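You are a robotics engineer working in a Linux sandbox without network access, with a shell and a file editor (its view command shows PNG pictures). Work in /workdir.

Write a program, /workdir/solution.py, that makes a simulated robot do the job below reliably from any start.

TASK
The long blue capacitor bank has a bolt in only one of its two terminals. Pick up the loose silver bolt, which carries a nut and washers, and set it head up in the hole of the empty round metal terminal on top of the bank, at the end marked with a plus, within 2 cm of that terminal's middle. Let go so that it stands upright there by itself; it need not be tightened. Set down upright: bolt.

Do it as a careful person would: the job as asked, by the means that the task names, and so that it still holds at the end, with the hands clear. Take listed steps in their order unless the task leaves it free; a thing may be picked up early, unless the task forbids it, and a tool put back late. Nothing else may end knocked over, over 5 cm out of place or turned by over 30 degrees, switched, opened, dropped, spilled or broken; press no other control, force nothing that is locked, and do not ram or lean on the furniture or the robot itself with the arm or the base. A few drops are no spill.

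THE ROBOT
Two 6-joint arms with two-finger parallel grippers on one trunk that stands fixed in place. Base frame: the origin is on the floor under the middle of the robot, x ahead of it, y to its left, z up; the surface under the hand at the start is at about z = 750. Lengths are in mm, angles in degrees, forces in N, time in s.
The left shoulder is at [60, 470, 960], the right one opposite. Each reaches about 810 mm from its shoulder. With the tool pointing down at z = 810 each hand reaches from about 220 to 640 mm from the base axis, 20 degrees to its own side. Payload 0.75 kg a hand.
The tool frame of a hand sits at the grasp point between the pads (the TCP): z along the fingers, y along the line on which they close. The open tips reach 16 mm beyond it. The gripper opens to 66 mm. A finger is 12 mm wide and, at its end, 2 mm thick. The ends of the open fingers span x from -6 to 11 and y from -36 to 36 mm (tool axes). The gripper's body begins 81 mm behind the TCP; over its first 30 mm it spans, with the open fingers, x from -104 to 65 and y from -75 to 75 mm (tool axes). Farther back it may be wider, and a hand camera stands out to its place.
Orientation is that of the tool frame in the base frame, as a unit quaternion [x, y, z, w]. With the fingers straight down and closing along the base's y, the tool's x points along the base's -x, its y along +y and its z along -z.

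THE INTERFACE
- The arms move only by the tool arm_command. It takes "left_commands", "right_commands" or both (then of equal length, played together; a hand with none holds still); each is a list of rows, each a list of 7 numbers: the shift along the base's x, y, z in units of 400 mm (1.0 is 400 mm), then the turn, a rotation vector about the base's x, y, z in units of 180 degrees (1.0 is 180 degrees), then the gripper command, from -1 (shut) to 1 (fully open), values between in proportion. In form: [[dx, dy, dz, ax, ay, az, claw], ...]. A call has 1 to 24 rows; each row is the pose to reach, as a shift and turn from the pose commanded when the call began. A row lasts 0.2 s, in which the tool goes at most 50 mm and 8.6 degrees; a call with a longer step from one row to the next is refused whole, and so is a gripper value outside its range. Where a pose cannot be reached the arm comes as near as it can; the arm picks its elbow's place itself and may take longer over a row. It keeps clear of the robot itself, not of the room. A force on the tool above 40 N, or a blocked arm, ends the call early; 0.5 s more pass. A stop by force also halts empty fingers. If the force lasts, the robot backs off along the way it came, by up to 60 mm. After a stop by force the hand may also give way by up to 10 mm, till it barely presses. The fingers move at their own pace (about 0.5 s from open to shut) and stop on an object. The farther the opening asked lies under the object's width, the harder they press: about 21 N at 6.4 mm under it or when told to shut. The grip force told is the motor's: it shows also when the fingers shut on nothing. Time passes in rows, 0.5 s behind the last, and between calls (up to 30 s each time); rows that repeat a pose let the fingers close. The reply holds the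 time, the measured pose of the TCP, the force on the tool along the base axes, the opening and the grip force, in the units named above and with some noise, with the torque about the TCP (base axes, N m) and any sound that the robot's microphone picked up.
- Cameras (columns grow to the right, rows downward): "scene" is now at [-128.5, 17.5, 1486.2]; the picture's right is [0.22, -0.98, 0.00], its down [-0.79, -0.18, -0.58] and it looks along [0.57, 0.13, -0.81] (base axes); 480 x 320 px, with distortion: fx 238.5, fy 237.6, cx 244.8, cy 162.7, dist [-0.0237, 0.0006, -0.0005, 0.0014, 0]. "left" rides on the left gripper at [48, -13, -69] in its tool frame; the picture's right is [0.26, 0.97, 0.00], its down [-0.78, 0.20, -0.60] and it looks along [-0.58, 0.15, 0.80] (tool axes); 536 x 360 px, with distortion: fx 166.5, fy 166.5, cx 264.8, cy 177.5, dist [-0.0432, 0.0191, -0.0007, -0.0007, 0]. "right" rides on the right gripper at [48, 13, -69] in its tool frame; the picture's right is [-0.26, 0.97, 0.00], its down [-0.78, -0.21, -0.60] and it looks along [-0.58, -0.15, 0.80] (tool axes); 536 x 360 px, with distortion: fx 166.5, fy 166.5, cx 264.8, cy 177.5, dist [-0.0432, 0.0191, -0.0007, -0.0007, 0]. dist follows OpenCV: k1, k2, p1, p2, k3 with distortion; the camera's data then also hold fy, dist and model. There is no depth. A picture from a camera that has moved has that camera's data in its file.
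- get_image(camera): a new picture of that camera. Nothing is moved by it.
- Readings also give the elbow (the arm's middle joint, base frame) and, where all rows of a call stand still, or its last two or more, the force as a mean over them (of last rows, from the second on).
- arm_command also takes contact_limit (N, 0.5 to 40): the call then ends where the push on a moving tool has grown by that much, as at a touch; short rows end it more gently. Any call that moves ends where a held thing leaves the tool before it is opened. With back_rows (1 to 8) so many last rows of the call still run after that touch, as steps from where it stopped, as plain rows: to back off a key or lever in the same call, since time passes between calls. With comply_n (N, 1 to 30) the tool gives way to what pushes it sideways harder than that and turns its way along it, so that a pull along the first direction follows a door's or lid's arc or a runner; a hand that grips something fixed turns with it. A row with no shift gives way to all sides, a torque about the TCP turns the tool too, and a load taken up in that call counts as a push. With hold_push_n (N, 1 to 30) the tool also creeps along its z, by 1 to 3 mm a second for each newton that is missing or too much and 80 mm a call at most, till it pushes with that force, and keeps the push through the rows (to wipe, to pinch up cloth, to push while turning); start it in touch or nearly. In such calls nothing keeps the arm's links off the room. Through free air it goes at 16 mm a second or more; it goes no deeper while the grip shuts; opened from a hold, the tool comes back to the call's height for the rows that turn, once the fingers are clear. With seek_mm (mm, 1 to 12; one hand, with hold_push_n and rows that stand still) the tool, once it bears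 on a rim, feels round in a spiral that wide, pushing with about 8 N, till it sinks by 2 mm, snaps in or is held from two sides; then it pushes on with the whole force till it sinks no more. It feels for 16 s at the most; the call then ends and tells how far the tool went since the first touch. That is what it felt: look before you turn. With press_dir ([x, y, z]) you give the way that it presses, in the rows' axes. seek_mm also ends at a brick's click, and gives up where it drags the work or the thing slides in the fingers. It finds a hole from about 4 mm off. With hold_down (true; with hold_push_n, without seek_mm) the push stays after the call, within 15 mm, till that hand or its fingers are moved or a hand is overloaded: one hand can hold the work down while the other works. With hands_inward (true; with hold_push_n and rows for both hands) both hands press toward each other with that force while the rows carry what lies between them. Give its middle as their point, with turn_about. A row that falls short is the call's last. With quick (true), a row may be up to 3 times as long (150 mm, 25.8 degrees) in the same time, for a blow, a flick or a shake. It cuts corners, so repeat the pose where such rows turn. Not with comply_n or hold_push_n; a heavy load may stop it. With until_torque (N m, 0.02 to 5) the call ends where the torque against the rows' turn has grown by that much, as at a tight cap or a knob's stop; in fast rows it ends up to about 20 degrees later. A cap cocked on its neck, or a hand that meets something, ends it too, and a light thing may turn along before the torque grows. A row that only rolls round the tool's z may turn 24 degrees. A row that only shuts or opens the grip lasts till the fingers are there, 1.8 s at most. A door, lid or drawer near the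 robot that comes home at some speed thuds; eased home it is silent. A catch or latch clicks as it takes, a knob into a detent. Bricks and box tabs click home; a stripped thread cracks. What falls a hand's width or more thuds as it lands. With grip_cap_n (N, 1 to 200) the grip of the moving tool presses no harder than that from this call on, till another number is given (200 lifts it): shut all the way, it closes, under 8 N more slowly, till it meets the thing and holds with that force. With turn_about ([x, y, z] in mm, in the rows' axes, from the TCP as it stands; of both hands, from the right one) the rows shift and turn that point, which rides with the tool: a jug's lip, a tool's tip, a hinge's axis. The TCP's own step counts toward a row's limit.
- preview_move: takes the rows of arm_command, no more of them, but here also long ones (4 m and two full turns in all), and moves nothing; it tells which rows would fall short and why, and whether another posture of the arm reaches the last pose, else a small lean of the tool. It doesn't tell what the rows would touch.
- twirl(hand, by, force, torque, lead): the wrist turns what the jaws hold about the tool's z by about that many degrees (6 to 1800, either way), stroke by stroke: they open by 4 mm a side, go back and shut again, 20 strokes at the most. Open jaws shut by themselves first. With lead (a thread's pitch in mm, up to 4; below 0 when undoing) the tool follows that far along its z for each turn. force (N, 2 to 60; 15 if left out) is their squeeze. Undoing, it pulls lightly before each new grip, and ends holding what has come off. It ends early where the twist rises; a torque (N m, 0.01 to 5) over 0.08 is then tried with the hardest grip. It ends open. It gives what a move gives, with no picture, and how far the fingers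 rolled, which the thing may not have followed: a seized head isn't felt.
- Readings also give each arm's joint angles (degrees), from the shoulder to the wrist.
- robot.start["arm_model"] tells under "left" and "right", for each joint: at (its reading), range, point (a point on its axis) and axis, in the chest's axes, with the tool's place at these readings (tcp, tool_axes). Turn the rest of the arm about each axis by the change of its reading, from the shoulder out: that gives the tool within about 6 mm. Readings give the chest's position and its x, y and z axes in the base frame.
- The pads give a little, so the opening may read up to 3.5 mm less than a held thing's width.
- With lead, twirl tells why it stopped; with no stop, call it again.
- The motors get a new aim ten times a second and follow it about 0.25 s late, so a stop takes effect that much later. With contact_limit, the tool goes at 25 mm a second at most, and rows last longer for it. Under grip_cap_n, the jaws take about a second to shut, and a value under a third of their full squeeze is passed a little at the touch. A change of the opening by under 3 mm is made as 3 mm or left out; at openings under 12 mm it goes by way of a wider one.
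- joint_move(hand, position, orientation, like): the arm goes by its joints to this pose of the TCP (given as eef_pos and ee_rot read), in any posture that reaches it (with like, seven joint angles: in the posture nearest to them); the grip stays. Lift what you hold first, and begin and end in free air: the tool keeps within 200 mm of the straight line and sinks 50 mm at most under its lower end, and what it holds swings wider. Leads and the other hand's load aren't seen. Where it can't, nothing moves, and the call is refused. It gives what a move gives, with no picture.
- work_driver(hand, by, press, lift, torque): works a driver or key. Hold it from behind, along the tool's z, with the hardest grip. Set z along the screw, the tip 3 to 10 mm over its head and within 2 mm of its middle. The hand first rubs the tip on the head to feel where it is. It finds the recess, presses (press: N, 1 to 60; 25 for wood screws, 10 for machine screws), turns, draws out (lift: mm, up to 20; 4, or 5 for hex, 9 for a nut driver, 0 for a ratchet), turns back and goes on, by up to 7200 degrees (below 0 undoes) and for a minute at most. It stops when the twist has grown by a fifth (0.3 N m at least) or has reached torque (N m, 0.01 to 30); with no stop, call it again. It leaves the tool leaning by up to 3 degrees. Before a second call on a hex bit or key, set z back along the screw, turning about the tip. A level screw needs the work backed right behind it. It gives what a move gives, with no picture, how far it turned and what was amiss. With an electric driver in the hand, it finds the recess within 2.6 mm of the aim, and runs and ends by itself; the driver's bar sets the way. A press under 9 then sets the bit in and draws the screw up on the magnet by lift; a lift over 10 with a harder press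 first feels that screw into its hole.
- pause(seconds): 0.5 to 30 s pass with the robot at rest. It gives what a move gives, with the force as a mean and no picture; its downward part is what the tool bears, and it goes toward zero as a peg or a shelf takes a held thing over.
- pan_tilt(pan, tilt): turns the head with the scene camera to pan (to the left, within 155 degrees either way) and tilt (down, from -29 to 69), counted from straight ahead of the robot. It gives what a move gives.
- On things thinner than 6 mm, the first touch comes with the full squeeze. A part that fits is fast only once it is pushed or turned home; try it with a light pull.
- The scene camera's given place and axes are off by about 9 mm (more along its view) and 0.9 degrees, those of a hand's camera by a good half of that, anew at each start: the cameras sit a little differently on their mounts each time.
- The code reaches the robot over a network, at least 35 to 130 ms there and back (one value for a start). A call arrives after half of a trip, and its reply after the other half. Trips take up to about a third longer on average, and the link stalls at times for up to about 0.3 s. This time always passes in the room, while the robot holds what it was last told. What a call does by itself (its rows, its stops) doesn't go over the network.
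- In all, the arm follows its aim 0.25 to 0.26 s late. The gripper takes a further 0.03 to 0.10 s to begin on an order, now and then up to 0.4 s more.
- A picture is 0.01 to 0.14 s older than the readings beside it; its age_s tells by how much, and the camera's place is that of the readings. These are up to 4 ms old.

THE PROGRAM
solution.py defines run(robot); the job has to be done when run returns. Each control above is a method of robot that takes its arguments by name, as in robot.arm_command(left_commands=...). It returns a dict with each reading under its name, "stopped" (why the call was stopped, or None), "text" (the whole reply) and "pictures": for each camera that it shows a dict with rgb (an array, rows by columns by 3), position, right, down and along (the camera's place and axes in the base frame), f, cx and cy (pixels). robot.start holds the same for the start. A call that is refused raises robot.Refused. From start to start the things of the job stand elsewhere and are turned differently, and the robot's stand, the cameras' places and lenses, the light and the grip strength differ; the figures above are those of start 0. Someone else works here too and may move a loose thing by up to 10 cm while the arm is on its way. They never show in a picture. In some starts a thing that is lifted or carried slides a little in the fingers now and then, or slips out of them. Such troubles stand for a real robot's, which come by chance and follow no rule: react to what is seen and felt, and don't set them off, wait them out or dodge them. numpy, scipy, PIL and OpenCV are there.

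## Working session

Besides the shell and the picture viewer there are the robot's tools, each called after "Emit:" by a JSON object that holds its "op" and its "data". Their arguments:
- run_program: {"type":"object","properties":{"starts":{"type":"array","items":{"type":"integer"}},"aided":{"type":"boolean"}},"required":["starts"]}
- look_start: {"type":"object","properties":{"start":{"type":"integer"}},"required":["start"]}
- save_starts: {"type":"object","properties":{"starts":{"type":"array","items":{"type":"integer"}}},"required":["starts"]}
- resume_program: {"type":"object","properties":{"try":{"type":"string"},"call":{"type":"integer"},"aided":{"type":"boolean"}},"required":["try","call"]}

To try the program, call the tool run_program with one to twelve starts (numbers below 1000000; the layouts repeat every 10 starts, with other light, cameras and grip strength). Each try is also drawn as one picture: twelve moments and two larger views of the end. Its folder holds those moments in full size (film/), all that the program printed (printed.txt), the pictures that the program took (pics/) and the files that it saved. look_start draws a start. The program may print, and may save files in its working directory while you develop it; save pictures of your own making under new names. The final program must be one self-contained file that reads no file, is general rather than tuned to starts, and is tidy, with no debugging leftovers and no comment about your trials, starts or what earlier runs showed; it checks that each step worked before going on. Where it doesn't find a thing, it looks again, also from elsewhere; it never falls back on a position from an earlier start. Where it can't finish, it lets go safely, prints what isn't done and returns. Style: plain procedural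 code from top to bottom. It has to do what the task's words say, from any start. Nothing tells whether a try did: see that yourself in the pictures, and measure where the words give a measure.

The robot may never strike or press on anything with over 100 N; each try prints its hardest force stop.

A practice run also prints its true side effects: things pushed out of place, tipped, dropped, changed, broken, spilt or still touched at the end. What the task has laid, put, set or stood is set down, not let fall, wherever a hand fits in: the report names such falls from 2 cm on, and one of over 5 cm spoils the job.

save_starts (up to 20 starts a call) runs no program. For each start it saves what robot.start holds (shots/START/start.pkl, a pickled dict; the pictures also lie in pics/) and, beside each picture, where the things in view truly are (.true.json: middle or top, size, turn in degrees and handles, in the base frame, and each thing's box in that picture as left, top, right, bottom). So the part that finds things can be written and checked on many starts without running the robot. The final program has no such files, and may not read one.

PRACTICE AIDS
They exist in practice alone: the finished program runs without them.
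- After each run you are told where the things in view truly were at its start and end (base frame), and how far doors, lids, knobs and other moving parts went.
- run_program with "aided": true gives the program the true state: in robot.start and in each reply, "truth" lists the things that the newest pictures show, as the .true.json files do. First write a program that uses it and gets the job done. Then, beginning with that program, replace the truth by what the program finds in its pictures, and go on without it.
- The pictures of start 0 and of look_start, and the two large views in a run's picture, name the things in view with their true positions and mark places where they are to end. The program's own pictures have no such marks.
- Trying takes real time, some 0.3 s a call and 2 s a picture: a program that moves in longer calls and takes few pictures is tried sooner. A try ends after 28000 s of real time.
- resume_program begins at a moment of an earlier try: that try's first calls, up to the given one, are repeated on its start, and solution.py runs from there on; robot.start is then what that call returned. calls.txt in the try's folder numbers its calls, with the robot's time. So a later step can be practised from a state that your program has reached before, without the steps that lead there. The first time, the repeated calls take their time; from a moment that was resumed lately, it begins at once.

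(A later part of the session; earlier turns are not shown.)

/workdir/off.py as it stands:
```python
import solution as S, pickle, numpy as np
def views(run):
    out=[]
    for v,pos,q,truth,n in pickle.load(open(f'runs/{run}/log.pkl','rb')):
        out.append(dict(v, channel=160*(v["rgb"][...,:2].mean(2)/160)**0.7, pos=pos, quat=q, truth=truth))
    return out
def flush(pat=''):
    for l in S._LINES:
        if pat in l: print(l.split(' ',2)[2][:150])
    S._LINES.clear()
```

```bash
cd /workdir && ls && cat build.sh && wc -l src/*.py && cat src/a_base.py
```

```text
bank_dev.py
bfit.py
boltfit.py
build.sh
common.py
core.py
dev.py
edges.py
ev.py
exp.py
exp10.py
exp11.py
exp12.py
exp13.py
exp14.py
exp15.py
exp2.py
exp3.py
exp4.py
exp5.py
exp6.py
exp7.py
exp8.py
exp9.py
fba.pkl
fba.py
hb.pkl
hb.py
hb2.py
held.py
kin.py
lib.py
lib_old.py
ls_truth.py
m0.png
m1.png
mk.sh
nt.sh
nt2.sh
off.py
pics
rig.py
runs
see.py
shim.py
shots
sm.py
solution.py
solution_v5.txt
src
src_v1
src_v2
src_v3
src_v4
src_v5
start0
t1.py
t61.py
t62.py
t63.py
t64.py
t65.py
t66.py
t67.py
t68.py
t69.py
t70.py
t71.py
t72.py
t73.py
t_bolt.py
t_grip.py
t_head.py
t_head2.py
t_hov.py
t_rel.py
t_survey.py
t_tilt.py
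t_truth.py
tfit.py
util.py
v1.py
v2.py
v3.py
v4.py
v5.py
v6.py
v7.py
x_fault.py
x_gain.py
x_glare.py
x_moved.py
x_release.py
x_table.py
z.png
z.py
z2.png
zoom.py
#!/bin/bash
# build.sh dev|final [extra.py]
cd /workdir
if [ "$1" = final ]; then cat src/a_base.py src/b_find.py src/c_job.py | grep -vE '^\s*note\(' > solution.py
else cat src/a_base.py src/b_find.py src/c_job.py $2 shim.py > solution.py; fi
python -c "import solution"
  297 src/a_base.py
  249 src/b_find.py
  202 src/c_job.py
  748 total
"""Sets the loose flange bolt head up in the empty terminal of the blue capacitor bank.

The head camera finds the bank. The left hand's camera finds the terminal and the bolt, and
measures both from several sides, because the arm's own readings are some degrees off. The
bolt is held by its flange behind the pads, where their ledges keep it from sliding out.
"""
import cv2
import numpy as np
from scipy.ndimage import maximum_filter
from scipy.optimize import least_squares, minimize
from scipy.spatial.transform import Rotation

UP = np.array([0.0, 0.0, 1.0])
TABLE_Z = 750.0
BANK_WIDTH, BANK_HEIGHT, TERMINAL_SPAN = 62.0, 135.0, 316.0
TERMINAL_HEIGHT, TERMINAL_RADIUS, HOLE_RADIUS = 143.0, 10.9, 4.1
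WASHER_HEIGHT, WASHER_RADIUS, SPRING_RADIUS = 9.3, 13.8, 7.3
FLANGE_HEIGHT, FLANGE_RADIUS = 45.6, 8.85
CROWN_HEIGHT, HEX_RADIUS = 51.3, 6.27

GRIP_POINT = np.array([1.5, 0.0, 4.0])  # where the flange is held, in the tool's axes
GRIP_LEAN = 15.0  # keeps the gripper's body clear of the bank and of the robot's deck
GRIP_FORCE = 6.0
RELEASE_GAP = 7.5  # enough that the held bolt never meets the thread
JOINT_LAG = np.array([0.15, 0.8, 0.25, 0.1, 0.1, 0.15])  # degrees lost to friction
CLEAR_Z = 1130.0


# ---------------------------------------------------------------- pictures

def project(cam, points):
    rel = np.asarray(points, float) - cam["position"]
    depth = np.maximum(rel @ cam["along"], 1.0)
    x, y = rel @ cam["right"] / depth, rel @ cam["down"] / depth
    k1, k2, p1, p2, k3 = cam["dist"]
    r2 = np.minimum(x * x + y * y, 4.0)
    radial = 1 + r2 * (k1 + r2 * (k2 + r2 * k3))
    u = x * radial + 2 * p1 * x * y + p2 * (r2 + 2 * x * x)
    v = y * radial + p1 * (r2 + 2 * y * y) + 2 * p2 * x * y
    return np.stack([cam["f"] * u + cam["cx"], cam["fy"] * v + cam["cy"]], -1)


def on_level(cam, points, height):
    """Where the camera's rays through the points meet a level plane."""
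    rays = points - cam["position"]
    return cam["position"] + rays * (height - cam["position"][2]) / np.minimum(rays[..., 2:], -1e-3)


def pixel_rays(cam, pixels):
    matrix = np.array([[cam["f"], 0, cam["cx"]], [0, cam["fy"], cam["cy"]], [0, 0, 1]])
    flat = cv2.undistortPoints(np.array(pixels, float).reshape(-1, 1, 2), matrix, np.array(cam["dist"], float))
    return flat[:, 0] @ np.array([cam["right"], cam["down"]]) + cam["along"]


def placed(picture, position, turn):
    """The picture with its camera put at another place."""
    right, down, along = turn.as_matrix().T
    return dict(picture, position=position, right=right, down=down, along=along)


def sample(image, pixels):
    flat = pixels.reshape(-1, 2).astype(np.float32)
    grid = np.pad(flat, ((0, -len(flat) % 1024), (0, 0))).reshape(-1, 1024, 2)
    values = cv2.remap(image, grid, None, cv2.INTER_LINEAR, borderMode=cv2.BORDER_CONSTANT)
    return values.reshape(grid.size // 2, -1)[:len(flat)].reshape(pixels.shape[:-1] + image.shape[2:])


def gradient(picture, blur):
    """At each pixel, the gradient of the colour that changes most there."""
    smooth = cv2.GaussianBlur(160 * (picture["rgb"].astype(np.float32) / 160) ** 0.7, (0, 0), blur)
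    grads = np.stack([cv2.Scharr(smooth, cv2.CV_32F, 1, 0), cv2.Scharr(smooth, cv2.CV_32F, 0, 1)], -1) / 32
    strongest = (grads ** 2).sum(-1, keepdims=True).argmax(2)[:, :, None]
    return np.take_along_axis(grads, strongest, 2)[:, :, 0]


def burnt_out(picture):
    """1 at the pixels that glare has turned plain white, else 0."""
    return (cv2.erode(picture["rgb"].min(2), np.ones((3, 3))) > 235).astype(np.uint8)


def lattice(*ranges):
    return np.stack(np.meshgrid(*ranges, indexing="ij"), -1).astype(float)


def tilted(angles):
    return Rotation.from_rotvec([angles[0], angles[1], 0.0], degrees=True)


# An outline is an array with one row for each of its points: the point, its tangent, a point on
# its inner side, and 1 where that side is the brighter one, -1 where darker, 0 where either.

def arc(radius, height, count, sign, first=0.0, last=360.0):
    angle = np.radians(first + (np.arange(count) + 0.5) / count * (last - first))
    out = np.stack([np.cos(angle), np.sin(angle), 0 * angle], 1)
    return np.c_[radius * out + height * UP, np.cross(UP, out), radius * out / 2 + height * UP, np.full(count, sign)]


def line(first, last, inner, count, sign):
    first, last = np.array(first, float), np.array(last, float)
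    rest = np.r_[(last - first) / np.linalg.norm(last - first), inner, sign]
    return np.c_[np.linspace(first, last, count), np.tile(rest, (count, 1))]


def moved(outline, matrix, shift):
    return np.c_[outline[:, 0:3] @ matrix.T + shift, outline[:, 3:6] @ matrix.T,
                 outline[:, 6:9] @ matrix.T + shift, outline[:, 9]]


def outline_pixels(cam, outline, shifts=0.0):
    """The outline's pixels, and their normals towards the inner side."""
    points = outline[:, 0:3] + shifts
    pixels = project(cam, points)
    run = project(cam, points + 0.1 * outline[:, 3:6]) - pixels
    normals = np.stack([-run[..., 1], run[..., 0]], -1) / (np.linalg.norm(run, axis=-1, keepdims=True) + 1e-9)
    inward = project(cam, outline[:, 6:9] + shifts) - pixels
    return pixels, normals * np.sign((inward * normals).sum(-1, keepdims=True))


def match_scores(cam, outline, shifts, blur):
    """How well the outline lies on edges (at most 1) at each of the shifts."""
    grad = gradient(cam, blur)
    grad /= np.linalg.norm(grad, axis=2, keepdims=True) + 5 / blur
    flat = shifts.reshape(-1, 1, 3)
    scores = []
    for chunk in np.array_split(flat, 1 + len(flat) // 4000):
        pixels, normals = outline_pixels(cam, outline, chunk)
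        across = (sample(grad, pixels) * normals).sum(-1)
        scores.append(np.where(outline[:, 9] == 0, np.abs(across), across * outline[:, 9]).mean(-1))
    return np.concatenate(scores).reshape(shifts.shape[:-1])


def nearest_edges(cam, grad, outline, reach):
    """The strongest edge across each point of the outline, its normal and a weight for it."""
    pixels, normals = outline_pixels(cam, outline)
    steps = np.arange(-reach, reach + 0.01, 0.25)
    found = sample(grad, pixels[:, None] + steps[:, None] * normals[:, None])
    across = (found * normals[:, None]).sum(-1)
    strength = np.where(outline[:, 9:] == 0, np.abs(across), np.maximum(across * outline[:, 9:], 0))
    strength *= across ** 2 / ((found ** 2).sum(-1) + 1e-6)
    best, peak = strength.argmax(1), strength.max(1)
    crest = np.maximum(strength - 0.7 * peak[:, None], 0) * (np.abs(steps - steps[best][:, None]) < 1.6)
    offsets = (crest * steps).sum(1) / (crest.sum(1) + 1e-9)
    weights = peak / (peak + 8) * (best > 0) * (best < len(steps) - 1)
    return pixels + offsets[:, None] * normals, normals, weights


def fit_outline(shots, shape, guess, spread):
    """Fits shape(values, shot), a camera and an outline, to the edges in the shots.

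    Gives the values, and for each point of the outlines whether an edge bears it out."""
    grads = [gradient(shot, 0.7) for shot in shots]
    values = guess = np.array(guess, float)

    def misses(trial, edges):
        parts = []
        for shot, (pixels, normals, _) in zip(shots, edges):
            cam, outline = shape(trial, shot)
            parts.append(((project(cam, outline[:, :3]) - pixels) * normals).sum(1))
        return np.concatenate(parts)

    for reach in (3.5, 2.5, 2.0, 2.0):
        edges = []
        for shot, grad in zip(shots, grads):
            cam, outline = shape(values, shot)
            edges.append(nearest_edges(cam, grad, outline, reach))
        weights = np.concatenate([found[2] for found in edges])
        values = least_squares(lambda trial: np.r_[weights * misses(trial, edges), 0.3 * (trial - guess) / spread],
                               values, loss="cauchy", f_scale=0.15 * reach, max_nfev=20, ftol=1e-4).x
    return values, (np.abs(misses(values, edges)) < 0.7) & (weights > 0.25)


# ---------------------------------------------------------------- moving

def attitude(heading, lean):
    """Tool pointing down, its fingers swung by lean degrees towards the heading."""
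    return Rotation.from_euler("yz", [180 - lean, heading], degrees=True)


def tool_pose(arm):
    reading, hand = arm["reading"], arm["hand"]
    return np.array(reading[hand + "_eef_pos"]), arm["skew"] * Rotation.from_quat(reading[hand + "_ee_rot"])


def tool_point(arm, point):
    position, turn = tool_pose(arm)
    return position + turn.apply(point)


def command(arm, shift, spin=(0, 0, 0), lead=np.zeros(6), rest=2, pace=30.0, **options):
    """Shifts and turns the tool from its commanded pose, then lets it come to rest."""
    count = int(max(np.linalg.norm(shift) / pace, np.linalg.norm(spin) / 6)) + 1
    shares = np.minimum(np.arange(0 if lead.any() else 1, count + rest + 1) / count, 1.0)
    steps = (lead + np.outer(shares, np.r_[shift, spin])) / [400, 400, 400, 180, 180, 180]
    done = np.zeros(6)
    for first in range(0, len(steps), 24):
        rows = [[*(step - done), arm["opening"] / 33 - 1] for step in steps[first:first + 24]]
        done = steps[first:first + 24][-1]
        arm["reading"] = arm["robot"].arm_command(**{arm["hand"] + "_commands": rows}, **options)
        if arm["reading"]["stopped"]:
            arm["ways"] = np.zeros(6)
            return False
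    return True


def jacobian(arm):
    """The TCP's shift (mm) and turn (degrees) for one degree of each joint, as columns."""
    model, reading = arm["model"], arm["reading"]
    changes = np.array(reading[arm["hand"] + "_joint angles"]) - model["at"]
    turn, shift, joints = Rotation.from_matrix(np.transpose(reading["chest axes"])), np.zeros(3), []
    for axis, point, change in zip(model["axis"], model["point"], changes):
        if np.any(axis):
            axis, point = turn.apply(axis), turn.apply(point) + shift
            step = Rotation.from_rotvec(change * axis, degrees=True)
            turn, shift = step * turn, step.apply(shift - point) + point
            joints.append((axis, point))
    tcp = turn.apply(model["tcp"]) + shift
    return np.array([np.r_[np.radians(np.cross(axis, tcp - point)), axis] for axis, point in joints]).T


def move(arm, place, turn, point=GRIP_POINT, within=35.0, **options):
    """Takes a point of the tool to the place, with the tool turned as given. Tells whether it got there.

    A joint that reverses is first sent through the lag that its friction causes."""
    position, now = tool_pose(arm)
    spin = arm["skew"].inv().apply((turn * now.inv()).as_rotvec(degrees=True))
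    step = np.r_[place - turn.apply(point) - position, spin]
    columns = jacobian(arm)
    changes = np.linalg.lstsq(columns, step, rcond=None)[0]
    ways = np.where(np.abs(changes) > JOINT_LAG / 2, np.sign(changes), arm["ways"])
    lead = columns @ ((ways - arm["ways"]) * JOINT_LAG)
    arm["ways"] = ways
    free = command(arm, step[:3], step[3:], lead=lead, **options)
    note("MOVE", np.linalg.norm(tool_point(arm, point) - place), within, place)
    return free and np.linalg.norm(tool_point(arm, point) - place) < within


def set_opening(arm, opening):
    arm["opening"] = opening
    command(arm, np.zeros(3), rest=3)


def look(arm):
    picture = arm["robot"].get_image(camera=arm["hand"])["pictures"][arm["hand"]]
    position, turn = tool_pose(arm)
    view = placed(picture, position + turn.apply(arm["camera_at"]), turn * arm["camera_turn"])
    return dict(view, opening=arm["reading"][arm["hand"] + "_opening"])


def take_arm(robot, hand):
    arm = {"robot": robot, "hand": hand, "reading": robot.start, "opening": 66.0, "skew": Rotation.identity(),
           "model": robot.start["arm_model"][hand], "ways": np.zeros(6)}
    picture = robot.start["pictures"][hand]
    position, turn = tool_pose(arm)
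    arm["camera_at"] = turn.inv().apply(picture["position"] - position)
    arm["camera_turn"] = turn.inv() * Rotation.from_matrix(np.c_[picture["right"], picture["down"], picture["along"]])
    return arm


# ---------------------------------------------------------------- the hand camera's mount

def finger_outline(opening):
    inner = [2.5, 3.0, 0.0]
    finger = np.vstack([line([-3.1, 0.16, 14], [-16.1, 3.83, -22], inner, 18, -1),
                        line([7.77, 2.81, 14], [11.73, 11.75, -6], inner, 14, -1),
                        line([-0.4, -0.05, 16], [5.4, -0.05, 16], inner, 5, -1)])
    return np.vstack([moved(finger, np.diag([1, side, 1]), [0, side * opening / 2, 0]) for side in (-1, 1)])


def fit_mount(shots, at, turn):
    def shape(values, shot):
        cam = placed(shot, at + values[:3], Rotation.from_rotvec(values[3:], degrees=True) * turn)
        return cam, finger_outline(shot["opening"])

    shifts = lattice(*[np.arange(-18, 19, 1.5)] * 3)
    scores = sum(match_scores(placed(shot, at, turn), finger_outline(shot["opening"]), -shifts, 2.0)
                 for shot in shots)
    guess = np.r_[shifts.reshape(-1, 3)[scores.argmax()], 0, 0, 0]
    values, borne = fit_outline(shots, shape, guess, [5, 5, 5, 0.5, 0.5, 0.5])
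    return at + values[:3], Rotation.from_rotvec(values[3:], degrees=True) * turn, borne.mean()


def calibrate_camera(arm):
    """Finds where the camera truly sits, from the fingers' outline against the room."""
    for heading, lean in ((-20, 55), (0, 45), (-35, 35)):
        move(arm, np.array([430.0, 120.0, 1090.0]), attitude(heading, lean))
        shots = []
        for opening in (40.0, 66.0):
            set_opening(arm, opening)
            shots.append(look(arm))
        at, turn, support = fit_mount(shots, arm["camera_at"], arm["camera_turn"])
        note("mount", at, support)
        if support > 0.75:
            arm["camera_at"], arm["camera_turn"] = at, turn
            return True
    return False
```

```bash
cd /workdir && cat src/b_find.py
```

```text
# ---------------------------------------------------------------- the bank

def bank_ends(values):
    x, y, yaw = values
    half = TERMINAL_SPAN / 2 * np.array([np.cos(np.radians(yaw)), np.sin(np.radians(yaw)), 0])
    return np.array([x, y, TABLE_Z]) + np.outer([-1, 1], half)


def bank_in(picture):
    """The places on the table under the bank's terminals, and how well it covers a blue patch."""
    red, green, blue = np.moveaxis(cv2.GaussianBlur(picture["rgb"].astype(np.float32), (0, 0), 0.8), 2, 0)
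    mask = (((blue - red) / (blue + red + 15) > 0.3) & (blue > green)).astype(np.uint8)
    _, labels, stats, _ = cv2.connectedComponentsWithStats(cv2.morphologyEx(mask, cv2.MORPH_CLOSE, np.ones((5, 5))))
    ring = arc(BANK_WIDTH / 2, 0.0, 12, 0)[:, :3]
    cell = np.vstack([ring, ring + BANK_HEIGHT * UP])

    def misfit(values, patch):
        corners = project(picture, (bank_ends(values)[:, None] + cell).reshape(-1, 3))
        hull = cv2.convexHull((16 * corners).astype(np.int32))
        shape = cv2.fillConvexPoly(np.zeros(patch.shape, np.uint8), hull, 255, cv2.LINE_AA, 4) / 255
        common = shape[patch].sum()
        return 1 - common / (max(cv2.contourArea(hull) / 256, shape.sum()) + patch.sum() - common)

    ends, cover = None, 0.0
    for label in 1 + np.argsort(-stats[1:, cv2.CC_STAT_AREA])[:3]:
        patch = labels == label
        rays = pixel_rays(picture, np.argwhere(patch)[:, ::-1])
        middle = on_level(picture, picture["position"] + rays, TABLE_Z + BANK_HEIGHT / 2).mean(0)
        guess = min((np.r_[middle[:2], yaw] for yaw in range(0, 180, 15)), key=lambda values: misfit(values, patch))
        simplex = guess + np.vstack([np.zeros(3), np.diag([15, 15, 6])])
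        fit = minimize(misfit, guess, (patch,), "Nelder-Mead", options={"initial_simplex": simplex, "xatol": 0.5})
        if 1 - fit.fun > cover:
            ends, cover = bank_ends(fit.x), 1 - fit.fun
    return ends, cover


def find_bank(arm, gaze):
    """The places on the table under the bank's terminals, the left one first, or None."""
    withdraw(arm, 400.0)
    if gaze:
        arm["robot"].pan_tilt(pan=gaze[0], tilt=gaze[1])
    ends, cover = bank_in(arm["robot"].get_image(camera="scene")["pictures"]["scene"])
    note("BANK", ends, cover)
    return ends[np.argsort(-ends[:, 1])] if cover > 0.55 else None


def bank_heading(ends):
    """The direction across the bank, away from the robot."""
    along = ends[0] - ends[1]
    return np.degrees(np.arctan(-along[0] / along[1]))


def before_bank(ends, offsets):
    """Places on the table, given across and along the bank from its middle."""
    return ends.mean(0) + offsets @ Rotation.from_euler("z", bank_heading(ends), degrees=True).as_matrix().T


# ---------------------------------------------------------------- round parts

WASHER = np.vstack([arc(WASHER_RADIUS, 0.0, 16, 0, 60, 140), arc(WASHER_RADIUS, 0.0, 16, 0, -140, -60),
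                    arc(WASHER_RADIUS, -0.8, 18, 0, -60, 60), arc(SPRING_RADIUS, 0.7, 10, -1, -70, 70)])
FLANGE = np.vstack([arc(FLANGE_RADIUS, FLANGE_HEIGHT - CROWN_HEIGHT, 12, 0, 20, 110),
                    arc(FLANGE_RADIUS, FLANGE_HEIGHT - CROWN_HEIGHT, 12, 0, -110, -20)])
SHADED_FLANGE = np.vstack([arc(FLANGE_RADIUS, 0.0, 10, -1, 22, 70), arc(FLANGE_RADIUS, 0.0, 10, -1, -70, -22)])
HEAD = np.vstack([arc(HEX_RADIUS + 0.35, 0.0, 18, 1), FLANGE[::2]])
TERMINAL = np.vstack([arc(TERMINAL_RADIUS, 0.0, 48, 1), arc(HOLE_RADIUS, 0.0, 12, -1, 90, 270)])


def hexagon(yaw):
    """The rim of the head's top, with a corner towards the yaw."""
    side = line([HEX_RADIUS, -2.2, 0], [HEX_RADIUS, 2.2, 0], [0, 0, 0], 4, 1)
    turns = Rotation.from_euler("z", yaw + np.arange(30, 360, 60)[:, None], degrees=True)
    return np.vstack([moved(side, matrix, 0.0) for matrix in turns.as_matrix()])


def facing(view, place, outline):
    """The outline, turned about the vertical so that its x points to the camera."""
    towards = view["position"] - place
    return moved(outline, Rotation.from_euler("z", np.arctan2(towards[1], towards[0])).as_matrix(), 0.0)


def disc_near(view, outline, place, radius, heights=(0.0,), excused=0.45):
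    """The middle of a level round part, and the share of its outline that is borne out.

    Burnt-out points, up to the excused share of all, are left out of the count."""
    span = np.arange(-radius, radius + 0.1, 1.0)
    places = (place + lattice(span, span, heights)).reshape(-1, 3)
    outline = facing(view, place, outline)
    guess = places[match_scores(view, outline[::2], places, 1.0).argmax()]
    middle, borne = fit_outline([view], lambda values, shot: (shot, moved(outline, np.eye(3), values)), guess, 8.0)
    hidden = ~borne & (sample(burnt_out(view), project(view, outline[:, :3] + middle)) > 0)
    return middle, borne.mean() / (1 - min(hidden.mean(), excused))


def head_near(view, place, radius):
    """The middle of the top of the bolt's head, and the share of its rim that is borne out."""
    span, yaws = np.arange(-radius, radius + 0.1, 0.6), np.arange(0, 60, 10)
    places = (place + lattice(span, span, [0.0])).reshape(-1, 3)
    flange = facing(view, place, FLANGE)
    scores = np.array([match_scores(view, np.vstack([hexagon(yaw), flange[::2]]), places, 0.8) for yaw in yaws])
    turn, spot = np.unravel_index(scores.argmax(), scores.shape)

    def shape(values, shot):
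        return shot, moved(np.vstack([hexagon(values[3]), flange]), np.eye(3), values[:3])

    values, borne = fit_outline([view], shape, np.r_[places[spot], yaws[turn]], [8, 8, 1.5, 20])
    return values[:3], borne[:24].mean() * (scores.max() > 0.5)


def terminal_near(view, place, radius, share):
    """The middle of the empty terminal, if that share of its rim and hole is borne out, or None."""
    middle, support = disc_near(view, TERMINAL, place, radius, (-8, 0, 8))
    note("terminal", middle, support)
    return middle if support > share else None


def bolt_near(view, foot, radius):
    """The marks of the standing bolt: its washer and head with their heights, as far as seen."""
    span = np.arange(-radius, radius + 0.1, 1.0)
    places = foot + lattice(span, span, [-8, 0, 8])
    scores = match_scores(view, facing(view, foot, WASHER)[::2], places + WASHER_HEIGHT * UP, 1.0)
    scores += maximum_filter(match_scores(view, facing(view, foot, HEAD), places + CROWN_HEIGHT * UP, 0.8), (7, 7, 1))
    best = places.reshape(-1, 3)[scores.argmax()]
    washer, washer_support = disc_near(view, WASHER, best + WASHER_HEIGHT * UP, 2)
    head, head_support = head_near(view, best + CROWN_HEIGHT * UP, 6)
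    note("bolt", washer - WASHER_HEIGHT * UP, washer_support, head - washer, head_support, scores.max())
    marks = []
    if washer_support > 0.55 and abs(washer[2] - WASHER_HEIGHT - foot[2]) < 22:
        marks.append((WASHER_HEIGHT, washer))
    if head_support > 0.65:
        marks.append((CROWN_HEIGHT, head))
    return marks


def bolts_in(view, places):
    """Those of a grid of places on which a bolt seems to stand, the likeliest first."""
    head = np.vstack([arc(HEX_RADIUS + 0.35, CROWN_HEIGHT, 12, 1), arc(FLANGE_RADIUS, FLANGE_HEIGHT, 12, 0)])
    scores = match_scores(view, arc(WASHER_RADIUS, WASHER_HEIGHT, 24, 0), places, 0.8)
    scores += maximum_filter(match_scores(view, head, places, 0.8), 5)
    peaks = (scores == maximum_filter(scores, 31)) & (scores > 0.78)
    note("candidate", places[peaks], scores[peaks])
    return places[peaks][np.argsort(-scores[peaks])]


# ---------------------------------------------------------------- measuring from several sides

def sighting(arm, view, marks):
    """Keeps points seen at known heights over a place, in the tool's axes, with the tool's read pose.

    Glare swells bright parts, so that their size then tells less about their distance."""
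    position, turn = tool_pose(arm)
    return {"position": position, "turn": arm["skew"].inv() * turn, "skew": arm["skew"],
            "range_doubt": np.hypot(0.025, 2 * burnt_out(view).mean()),
            "marks": [(height, turn.inv().apply(point - position)) for height, point in marks]}


def ray_misses(miss, ray, sideways, lengthways):
    """A miss at the end of a camera's ray, in units of what is to be expected across and along it."""
    reach = np.linalg.norm(ray)
    along = miss @ ray / reach
    return np.r_[(miss - along * ray / reach) / sideways, along / lengthways] / reach


def triangulate(arm, sightings, guess, doubt):
    """The place that the sightings agree on, or None.

    Also corrects the tool's read attitude, which is in doubt by so many degrees. The play in the
    joints lets the read position drift a little from each sighting to the next."""
    prior = sightings[0]["skew"].as_rotvec(degrees=True)

    def misses(values):
        skew = Rotation.from_rotvec(values[3:6], degrees=True)
        drifts = np.r_[values[6:], 0, 0, 0].reshape(-1, 3)
        parts = [(values[3:6] - prior) / doubt, np.diff(drifts, axis=0).ravel() / 0.4]
        for seen, drift in zip(sightings, drifts):
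            for height, point in seen["marks"]:
                miss = (skew * seen["turn"]).inv().apply(values[:3] + height * UP + drift - seen["position"]) - point
                parts.append(ray_misses(miss, point - arm["camera_at"], 0.002, seen["range_doubt"]))
        return np.concatenate(parts)

    fit = least_squares(misses, np.r_[guess, prior, np.zeros(3 * len(sightings) - 3)], loss="soft_l1")
    note("triangulate", fit.x[:3], fit.x[3:6], np.abs(fit.fun).max())
    if np.abs(fit.fun).max() > 10:
        return None
    arm["skew"] = Rotation.from_rotvec(fit.x[3:6], degrees=True)
    return fit.x[:3]


# ---------------------------------------------------------------- the bolt in the hand

def make_grip(flange, axis):
    """A grip tells where the bolt's flange, upward axis and foot are in the tool's axes."""
    return {"flange": flange, "axis": axis, "foot": flange - FLANGE_HEIGHT * axis}


def upright(grip, heading):
    """The tool's attitude that holds the bolt upright."""
    return Rotation.align_vectors([UP], [attitude(heading, 0).apply(grip["axis"])])[0] * attitude(heading, 0)


def holding(arm):
    return arm["opening"] == 0 and arm["reading"][arm["hand"] + "_opening"] > 6


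def fit_grip(arm, view, grip):
    """The grip that the view shows near the given one, and the share of the washer's rim that bears it out."""
    level = Rotation.align_vectors([UP], [grip["axis"]])[0]
    view = placed(view, level.apply(arm["camera_at"] - grip["flange"]), level * arm["camera_turn"])

    # The fingers taper behind the pads, so the opening tells how deep the flange sits.
    openings = [12.4, 13.8, 14.4, 15.0, 15.5, 17.0]
    depth = np.interp(view["opening"], openings, [-4.6, -0.2, 2.3, 4.2, 5.0, 9.2])
    doubt = np.interp(view["opening"], openings, [1.5, 0.6, 0.6, 0.6, 0.6, 4.0])

    spots = level.apply(lattice(np.arange(-6, 8, 0.2), [0], [depth]).reshape(-1, 3) - grip["flange"])
    scores = match_scores(view, facing(view, np.zeros(3), SHADED_FLANGE), spots, 0.8)
    washer, support = disc_near(view, WASHER, (WASHER_HEIGHT - FLANGE_HEIGHT) * UP, 10, excused=0.0)
    marks = [(WASHER_HEIGHT, washer, 0.0015)]
    if scores.max() > 0.47:
        marks.append((FLANGE_HEIGHT, spots[scores.argmax()], 0.003))

    def misses(values):
        flange = grip["flange"] + level.inv().apply(values[:3])
        parts = [(flange - [grip["flange"][0], 0, depth]) / [1.5, 0.3, doubt]]
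        for height, point, spread in marks:
            miss = values[:3] + tilted(values[3:]).apply((height - FLANGE_HEIGHT) * UP) - point
            parts.append(ray_misses(miss, point - view["position"], spread, 0.03))
        return np.concatenate(parts)

    values = least_squares(misses, np.zeros(5), loss="soft_l1").x
    axis = (level.inv() * tilted(values[3:])).apply(UP)
    note("held", grip["flange"] + level.inv().apply(values[:3]), "up", tool_pose(arm)[1].apply(axis)[:2], support, scores.max(), "open", view["opening"])
    return make_grip(grip["flange"] + level.inv().apply(values[:3]), axis), support


def check_grip(arm, view, grip):
    """The grip as it is now, also after the bolt has slid or swung in the fingers, or None."""
    if not holding(arm):
        return None
    for swing in (0, 15, -15, 30, 45):
        axis = Rotation.from_euler("y", swing, degrees=True).apply(grip["axis"])
        found, support = fit_grip(arm, view, make_grip(grip["flange"], axis))
        if np.linalg.norm(found["axis"] - axis) > 0.08:
            found, support = fit_grip(arm, view, found)
        if support > 0.5:
            return found
    return None
```

```bash
cd /workdir && cat src/c_job.py
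```

```text
# ---------------------------------------------------------------- the steps of the job

def rise(arm, height):
    position, turn = tool_pose(arm)
    if position[2] < height - 10:
        move(arm, np.r_[position[:2], height], turn, np.zeros(3))


def withdraw(arm, side):
    """Takes the hand up and out to its own side."""
    rise(arm, CLEAR_Z)
    if (tool_pose(arm)[0][1] - side) * side < 0:
        move(arm, np.array([360.0, side, CLEAR_Z]), attitude(0, GRIP_LEAN * holding(arm)), np.zeros(3))


def find_terminal(arm):
    """The middle of the top of the terminal that holds no bolt, and the bank's ends, or None."""
    for gaze, offset, radius in ((None, [-10, 0, 130], 55), ((0, 55), [-25, -30, 150], 75),
                                 ((25, 50), [0, 25, 120], 75), ((-25, 50), [-10, -50, 130], 75),
                                 ((0, 35), [-30, 0, 120], 75)):
        ends = find_bank(arm, gaze)
        if ends is None:
            continue
        for end in ends + TERMINAL_HEIGHT * UP:
            move(arm, end + offset, attitude(0, GRIP_LEAN))
            view = look(arm)
            middle = terminal_near(view, end, radius, 0.82)
            if middle is not None:
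                terminal = on_level(view, middle, end[2])
                return terminal, ends + terminal - end
    return None


def reach_bolt(arm, foot, turn, flank):
    """Brings the open fingers round the flange, from the left (flank 1) or right. Gives the foot's place or None."""
    set_opening(arm, 36.0)
    sightings, level = [], foot[2]
    for side, gap in ((70, 115), (55, 65), (28, 60), (0, 80), (0, 55), (0, 35)):
        if not move(arm, foot + turn.apply([0, flank * side, 0]) + (FLANGE_HEIGHT + gap) * UP, turn):
            return None
        view = look(arm)
        marks = bolt_near(view, foot, 10 if sightings else 25)
        if marks:
            sightings.append(sighting(arm, view, marks))
            foot = triangulate(arm, sightings, foot, 3.0)
        if not sightings or foot is None or abs(foot[2] - level) > 25 or not (marks or side):
            return None
    arm["opening"] = 30.0
    for gap in (17, 0):
        if not move(arm, foot + (FLANGE_HEIGHT + gap) * UP, turn, within=7.0):
            return None
    note("LANDED", tool_point(arm, GRIP_POINT) - foot - FLANGE_HEIGHT * UP)
    return foot


def pick_bolt(arm, foot, heading, flank):
    """Takes the standing bolt. Gives the grip and where it stood, or None."""
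    turn = attitude(heading, GRIP_LEAN)
    foot = reach_bolt(arm, foot, turn, flank)
    if foot is None:
        return None
    arm["opening"] = 0.0
    command(arm, np.zeros(3), rest=7, grip_cap_n=GRIP_FORCE)
    position, now = tool_pose(arm)
    expected = make_grip(now.inv().apply(foot + FLANGE_HEIGHT * UP - position), now.inv().apply(UP))
    grip, support = fit_grip(arm, look(arm), expected)
    note("GRIP", arm["reading"]["left_opening"], arm["reading"]["left_gripper_force"], expected["flange"])
    if not holding(arm) or support < 0.3:
        set_opening(arm, 36.0)
        return None
    move(arm, foot + 40 * UP, turn, grip["foot"], pace=10.0)
    return grip, foot


def fetch_bolt(arm, ends):
    """Searches the table in front of the bank for the bolt and picks it up.

    Glare may hide the bolt from one side, so the search comes from the left and the right by turns."""
    heading = bank_heading(ends)
    places = before_bank(ends, lattice(np.arange(-220, -40, 1.5), np.arange(-220, 220, 1.5), [0])[:, :, 0])
    for back, side, flank in ((90, 0, 1), (60, -80, -1), (140, 60, 1), (90, -130, -1),
                              (90, 130, 1), (60, -20, -1), (130, -30, 1), (60, 50, -1)):
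        rise(arm, TABLE_Z + 250)
        move(arm, before_bank(ends, np.array([-back, side, 250])), attitude(heading, 0))
        for foot in bolts_in(look(arm), places)[:2]:
            taken = pick_bolt(arm, foot, heading, flank)
            if taken:
                return taken
            rise(arm, TABLE_Z + 250)
    return None


def reach_terminal(arm, grip, terminal, sightings, path):
    """Carries the bolt along a path beside and above the terminal, measuring both on the way.

    Gives the last known grip, and the terminal's middle or None."""
    for side, gap in path:
        if not move(arm, terminal + [0, side, gap], upright(grip, 0), grip["foot"]) or not holding(arm):
            return grip, None
        view = look(arm)
        found = check_grip(arm, view, grip)
        grip = found or grip
        middle = terminal_near(view, terminal, 10 if sightings else 30, 0.45)
        if middle is not None:
            sightings.append(sighting(arm, view, [(0.0, middle)]))
            terminal = triangulate(arm, sightings, terminal, 1.2)
        if terminal is None or (side == 0 and len(sightings) < 2):
            return grip, None
    return grip, terminal if found else None


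def set_bolt(arm, grip, terminal):
    """Lines the bolt up just above the hole and lets it slide in.

    A bolt that meets the thread while its head is pinched is thrown aside; a free one centres itself.
    Gives the last known grip, and the terminal's middle or None."""
    sightings, path = [], ((-80, 70), (-55, 35), (-28, 35), (0, 65), (0, 45), (0, 25))
    for allowed in np.linspace(0.9, 1.9, 9):
        grip, terminal = reach_terminal(arm, grip, terminal, sightings, path)
        if terminal is None or not move(arm, terminal + RELEASE_GAP * UP, upright(grip, 0), grip["foot"], rest=6):
            break
        found = check_grip(arm, look(arm), grip)
        grip, path = found or grip, path[-2:]
        miss = tool_point(arm, grip["foot"]) - terminal
        slant = np.hypot(*tool_pose(arm)[1].apply(grip["axis"])[:2])
        note("HOVER", miss, slant)
        if found and np.hypot(*miss[:2]) < allowed and miss[2] < RELEASE_GAP + 2.5 and slant < 0.05:
            set_opening(arm, 36.0)
            break
    return grip, terminal


def put_back(arm, grip, foot, heading):
    """Stands the held bolt where it was taken from."""
    rise(arm, TABLE_Z + 250)
    for gap in (200, 60, 35, 15):
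        move(arm, foot + gap * UP, upright(grip, heading), grip["foot"])
        grip = check_grip(arm, look(arm), grip) or grip
    for _ in range(3):
        if move(arm, foot + UP, upright(grip, heading), grip["foot"], within=4.0):
            break
    note("DOWN", tool_point(arm, grip["foot"]) - foot, arm["reading"]["left_force"])
    set_opening(arm, 36.0)


def in_hole(foot, terminal):
    return foot is not None and np.hypot(*(foot - terminal)[:2]) < HOLE_RADIUS - 0.6


def bolt_on_terminal(arm, terminal):
    """Where the bolt's foot stands on the terminal, seen from the lifted hand, or None.

    The thread holds a seated bolt fast, so it counts as beside the hole only if all views agree."""
    turn, foot = tool_pose(arm)[1], None
    for side, gap in ((0, 30), (0, 60), (-30, 60)):
        move(arm, terminal + [0, side, FLANGE_HEIGHT + gap], turn)
        view = look(arm)
        marks = bolt_near(view, terminal, 14)
        if marks:
            height, point = marks[0]
            foot = on_level(view, point, terminal[2] + height) - height * UP
        if in_hole(foot, terminal):
            break
    return foot


def do_job(arm):
    """Gives None when the bolt stands in the terminal, or else what went wrong."""
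    if not calibrate_camera(arm):
        return "the hand camera could not be set up"
    terminal = standing = None
    for _ in range(5):
        if terminal is None:
            found = find_terminal(arm)
            if found is None:
                return "no bank with an empty terminal was found"
            terminal, ends = found
        taken = pick_bolt(arm, standing, bank_heading(ends), 1) if standing is not None else None
        taken = taken or fetch_bolt(arm, ends)
        if not taken:
            return "no standing bolt could be picked up"
        grip, stood = taken
        rise(arm, terminal[2] + 110)
        grip, terminal = set_bolt(arm, grip, terminal)
        standing = None
        if holding(arm):
            put_back(arm, grip, stood, bank_heading(ends))
        elif terminal is not None:
            standing = bolt_on_terminal(arm, terminal)
            note("RESULT", None if standing is None else standing - terminal)
            if in_hole(standing, terminal):
                return None
    return "the bolt would not go into the hole"


def run(robot):
    withdraw(take_arm(robot, "right"), -400.0)
    arm = take_arm(robot, "left")
    rise(arm, CLEAR_Z)
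    trouble = do_job(arm)
    withdraw(arm, 330.0)
    print(f"The bolt is not set: {trouble}." if trouble else "The bolt stands in the plus terminal.")
```

```bash
cd /workdir && ls runs | tail -30; cat runs/069_start8827/printed.txt | grep -v MOVE | cut -c1-220 | head -80; cat t68.py; cat t69.py; cat v7.py
```

```text
060_start201
060_start202
060_start203
060_start204
060_start205
060_start206
060_start207
060_start208
060_start209
061_start125004
061_start310456
061_start3170
061_start48211
061_start554328
061_start66015
061_start71939
061_start7743
061_start8827
061_start90532
067_start8827
068_start1025
068_start1031
068_start1070
068_start1088
068_start3170
068_start8827
069_start1041
069_start1044
069_start1046
069_start8827
The bolt is not set: no standing bolt could be picked up.
import off,sys,re,numpy as np, solution as S
V=off.views('067_start8827')
for i in range(8,20):
    m=S.bolt_near(V[i],np.array([238,2,750.]),10)
    print(i,S._LINES[-1].split('bolt')[1],[ (h,np.round(S.on_level(V[i],p,750+h)[:2],1)) for h,p in m])
import off,util,sys,cv2,numpy as np, solution as S
V=off.views(sys.argv[1]); ims=[]
for i in eval(sys.argv[2]):
    v=V[i]; im=util.crop(v['rgb'],(275,145),55,3.0); cv2.putText(im,f'v{i}',(3,14),0,0.5,(255,0,0),1); ims.append(im)
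util.sheet(ims,4,'/tmp/see.png')
# v7.py cols radius zoom RUN:n ... : the last n left pictures of final-style runs
import cv2,util,sys,glob,numpy as np
from PIL import Image
ims=[]
for a in sys.argv[4:]:
    r,n=a.split(':')
    for f in sorted(glob.glob(f'runs/{r}/pics/*_left.png'))[-int(n):]:
        im=util.gam(util.crop(np.array(Image.open(f).convert('RGB')),(275,135),int(sys.argv[2]),float(sys.argv[3])),0.7)
        cv2.putText(im,f'{r[9:]}:{f[-12:-9]}',(3,14),0,0.5,(255,255,0),1); ims.append(im)
util.sheet(ims,int(sys.argv[1]),'/tmp/see.png')
```

```bash
cd /workdir && ls runs/069_start8827 runs/069_start8827/pics | head -80; cat shim.py; cat nt.sh nt2.sh; cat off.py; cat sm.py
```

```text
runs/069_start8827:
calls.txt
film
film.png
log.pkl
notes.txt
pics
printed.txt
solution.py

runs/069_start8827/pics:
000_left.json
000_left.png
000_right.json
000_right.png
000_scene.json
000_scene.png
006_left.json
006_left.png
009_left.json
009_left.png
013_scene.json
013_scene.png
015_left.json
015_left.png
018_left.json
018_left.png
021_left.json
021_left.png
027_left.json
027_left.png
031_left.json
031_left.png
034_left.json
034_left.png
040_left.json
040_left.png
044_left.json
044_left.png
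049_left.json
049_left.png
052_left.json
052_left.png
056_left.json
056_left.png
061_left.json
061_left.png
065_left.json
065_left.png
069_left.json
069_left.png
074_left.json
074_left.png
078_left.json
078_left.png
082_left.json
082_left.png
091_left.json
091_left.png
094_left.json
094_left.png
099_left.json
099_left.png
103_left.json
103_left.png
106_left.json
106_left.png
111_left.json
111_left.png


# ---- development recorder
import pickle as _pk, traceback as _tb, time as _time
_LOG, _LINES, _LAST = [], [], {}
def _fmt(x):
    if isinstance(x, dict): return "{" + " ".join(f"{k}={_fmt(v)}" for k, v in x.items()) + "}"
    if isinstance(x, (list, tuple, np.ndarray)): return "[" + " ".join(_fmt(v) for v in x) + "]"
    if isinstance(x, (float, np.floating)): return f"{x:.3f}" if abs(x) < 1 else f"{x:.1f}"
    return str(x)
def note(*things):
    _LINES.append(f"#{_LAST.get('n',0)} v{len(_LOG)-1} " + " ".join(_fmt(t) for t in things))
_look = look
def look(arm):
    v = _look(arm)
    _LOG.append(({k: x for k, x in v.items() if k != "channel"}, tool_pose(arm)[0], tool_pose(arm)[1].as_quat(), _LAST.get("truth"), _LAST.get("n")))
    return v
class _Rec:
    def __init__(s, robot): s._r = robot; s.start = robot.start; s.Refused = robot.Refused
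    def __getattr__(s, name):
        f = getattr(s._r, name)
        def call(**kw):
            r = f(**kw); _LAST["n"] = _LAST.get("n", 0) + 1
            if r.get("stopped"): note("STOPPED", r["stopped"])
            for l in r.get("text", "").split("\n"):
                if l and not l.startswith(("left", "right", "clock", "chest", "head", "taken")): note("TEXT", l[:200])
            if "truth" in r and name == "get_image":
                T = {t["name"]: t for t in r["truth"] if t["name"].startswith("plus")}
                _LAST["truth"] = T
                b = T.get("plus terminal bolt"); w = T.get("plus terminal washer") or T.get("plus terminal nut")
                k = [t for t in r["truth"] if t["name"] == "supercapacitor bank"]
                note("   truth", b and (b["centre"], b["yaw"], b["foot_top_z"][0]), w and w["axis"][:2], k and k[0]["centre"])
            return r
        return call
_run = run
def run(robot):
    try: _run(_Rec(robot))
    except Exception: _LINES.append(_tb.format_exc()); print("CRASH", _tb.format_exc()[-300:])
    finally:
        open("notes.txt", "w").write("\n".join(_LINES) + "\n"); _pk.dump(_LOG, open("log.pkl", "wb"))
def checkpoint(arm, **things):
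    n = _LAST.get("n", 0)
    note("CHECKPOINT", n)
    _pk.dump(({k: v for k, v in arm.items() if k != "robot"}, things), open(f"state{n}.pkl", "wb"))
def restore(robot, blob):
    import base64
    arm, things = _pk.loads(base64.b64decode(blob))
    arm["robot"] = robot
    return arm, things
def true_bolt():
    T = _LAST["truth"]; w = T.get("plus terminal washer") or T.get("plus terminal nut") or T.get("plus spring washer"); b = T.get("plus terminal bolt")
    return b and b["centre"], w and w["axis"][:2]
#!/bin/bash
grep -v survey runs/$1/notes.txt | sed -e 's/ score=[0-9.]*//' -e 's/washer=/w=/; s/head=/h=/; s/support=/s=/; s/tip=//; s/axis=//' | cut -c1-${2:-200}
#!/bin/bash
# nt2.sh pattern [run]
r=${2:-$(ls runs | tail -1)}
grep -E "$1|STOP|Error" runs/$r/notes.txt | cut -d' ' -f2- | tr -s ' ' | sed 's/\.0\b//g; s/-\?0\.000/0/g; s/\(0\.[0-9][0-9]\)[0-9]/\1/g' | cut -c1-${3:-200}
import solution as S, pickle, numpy as np
def views(run):
    out=[]
    for v,pos,q,truth,n in pickle.load(open(f'runs/{run}/log.pkl','rb')):
        out.append(dict(v, channel=160*(v["rgb"][...,:2].mean(2)/160)**0.7, pos=pos, quat=q, truth=truth))
    return out
def flush(pat=''):
    for l in S._LINES:
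        if pat in l: print(l.split(' ',2)[2][:150])
    S._LINES.clear()
import sys,re,glob,os
for run in sorted(glob.glob(f'runs/{sys.argv[1]}_start*'),key=lambda r:int(r.split('start')[1])):
    L=[l.split(' ',2) for l in open(run+'/notes.txt') if l.startswith('#')]
    L=[l[2].strip() for l in L]
    num=lambda s:[float(x) for x in re.findall(r'-?\d+\.?\d*',s)]
    g=lambda t:[num(l) for l in L if l.startswith(t)]
    op=[x[-1] for x in g('held')]; ops=[op[i] for i in range(len(op)) if i==0 or abs(op[i]-op[i-1])>0.15]
    bad=[l[:70] for l in L if l.startswith(('STOP','TEXT'))]
    T=[x for x in g('truth') if len(x)>=8]
    print(run.split('start')[1],'mnt',[x[-1] for x in g('mount')],'surv',len(g('candidate')),'bolt',len(g('bolt')),'minw %.2f'%min([x[3] for x in g('bolt')]+[9]),
      'tri %.1f'%max([x[-1] for x in g('triang')]+[0]),'grip',[x[2:] for x in g('GRIP')],'open',ops,'minh %.2f'%min([x[5] for x in g('held')]+[9]),'hov',len(g('HOVER')),'res',[x[:2] for x in g('RESULT')],bad or '',open(run+'/printed.txt').read().strip()[:12])
```

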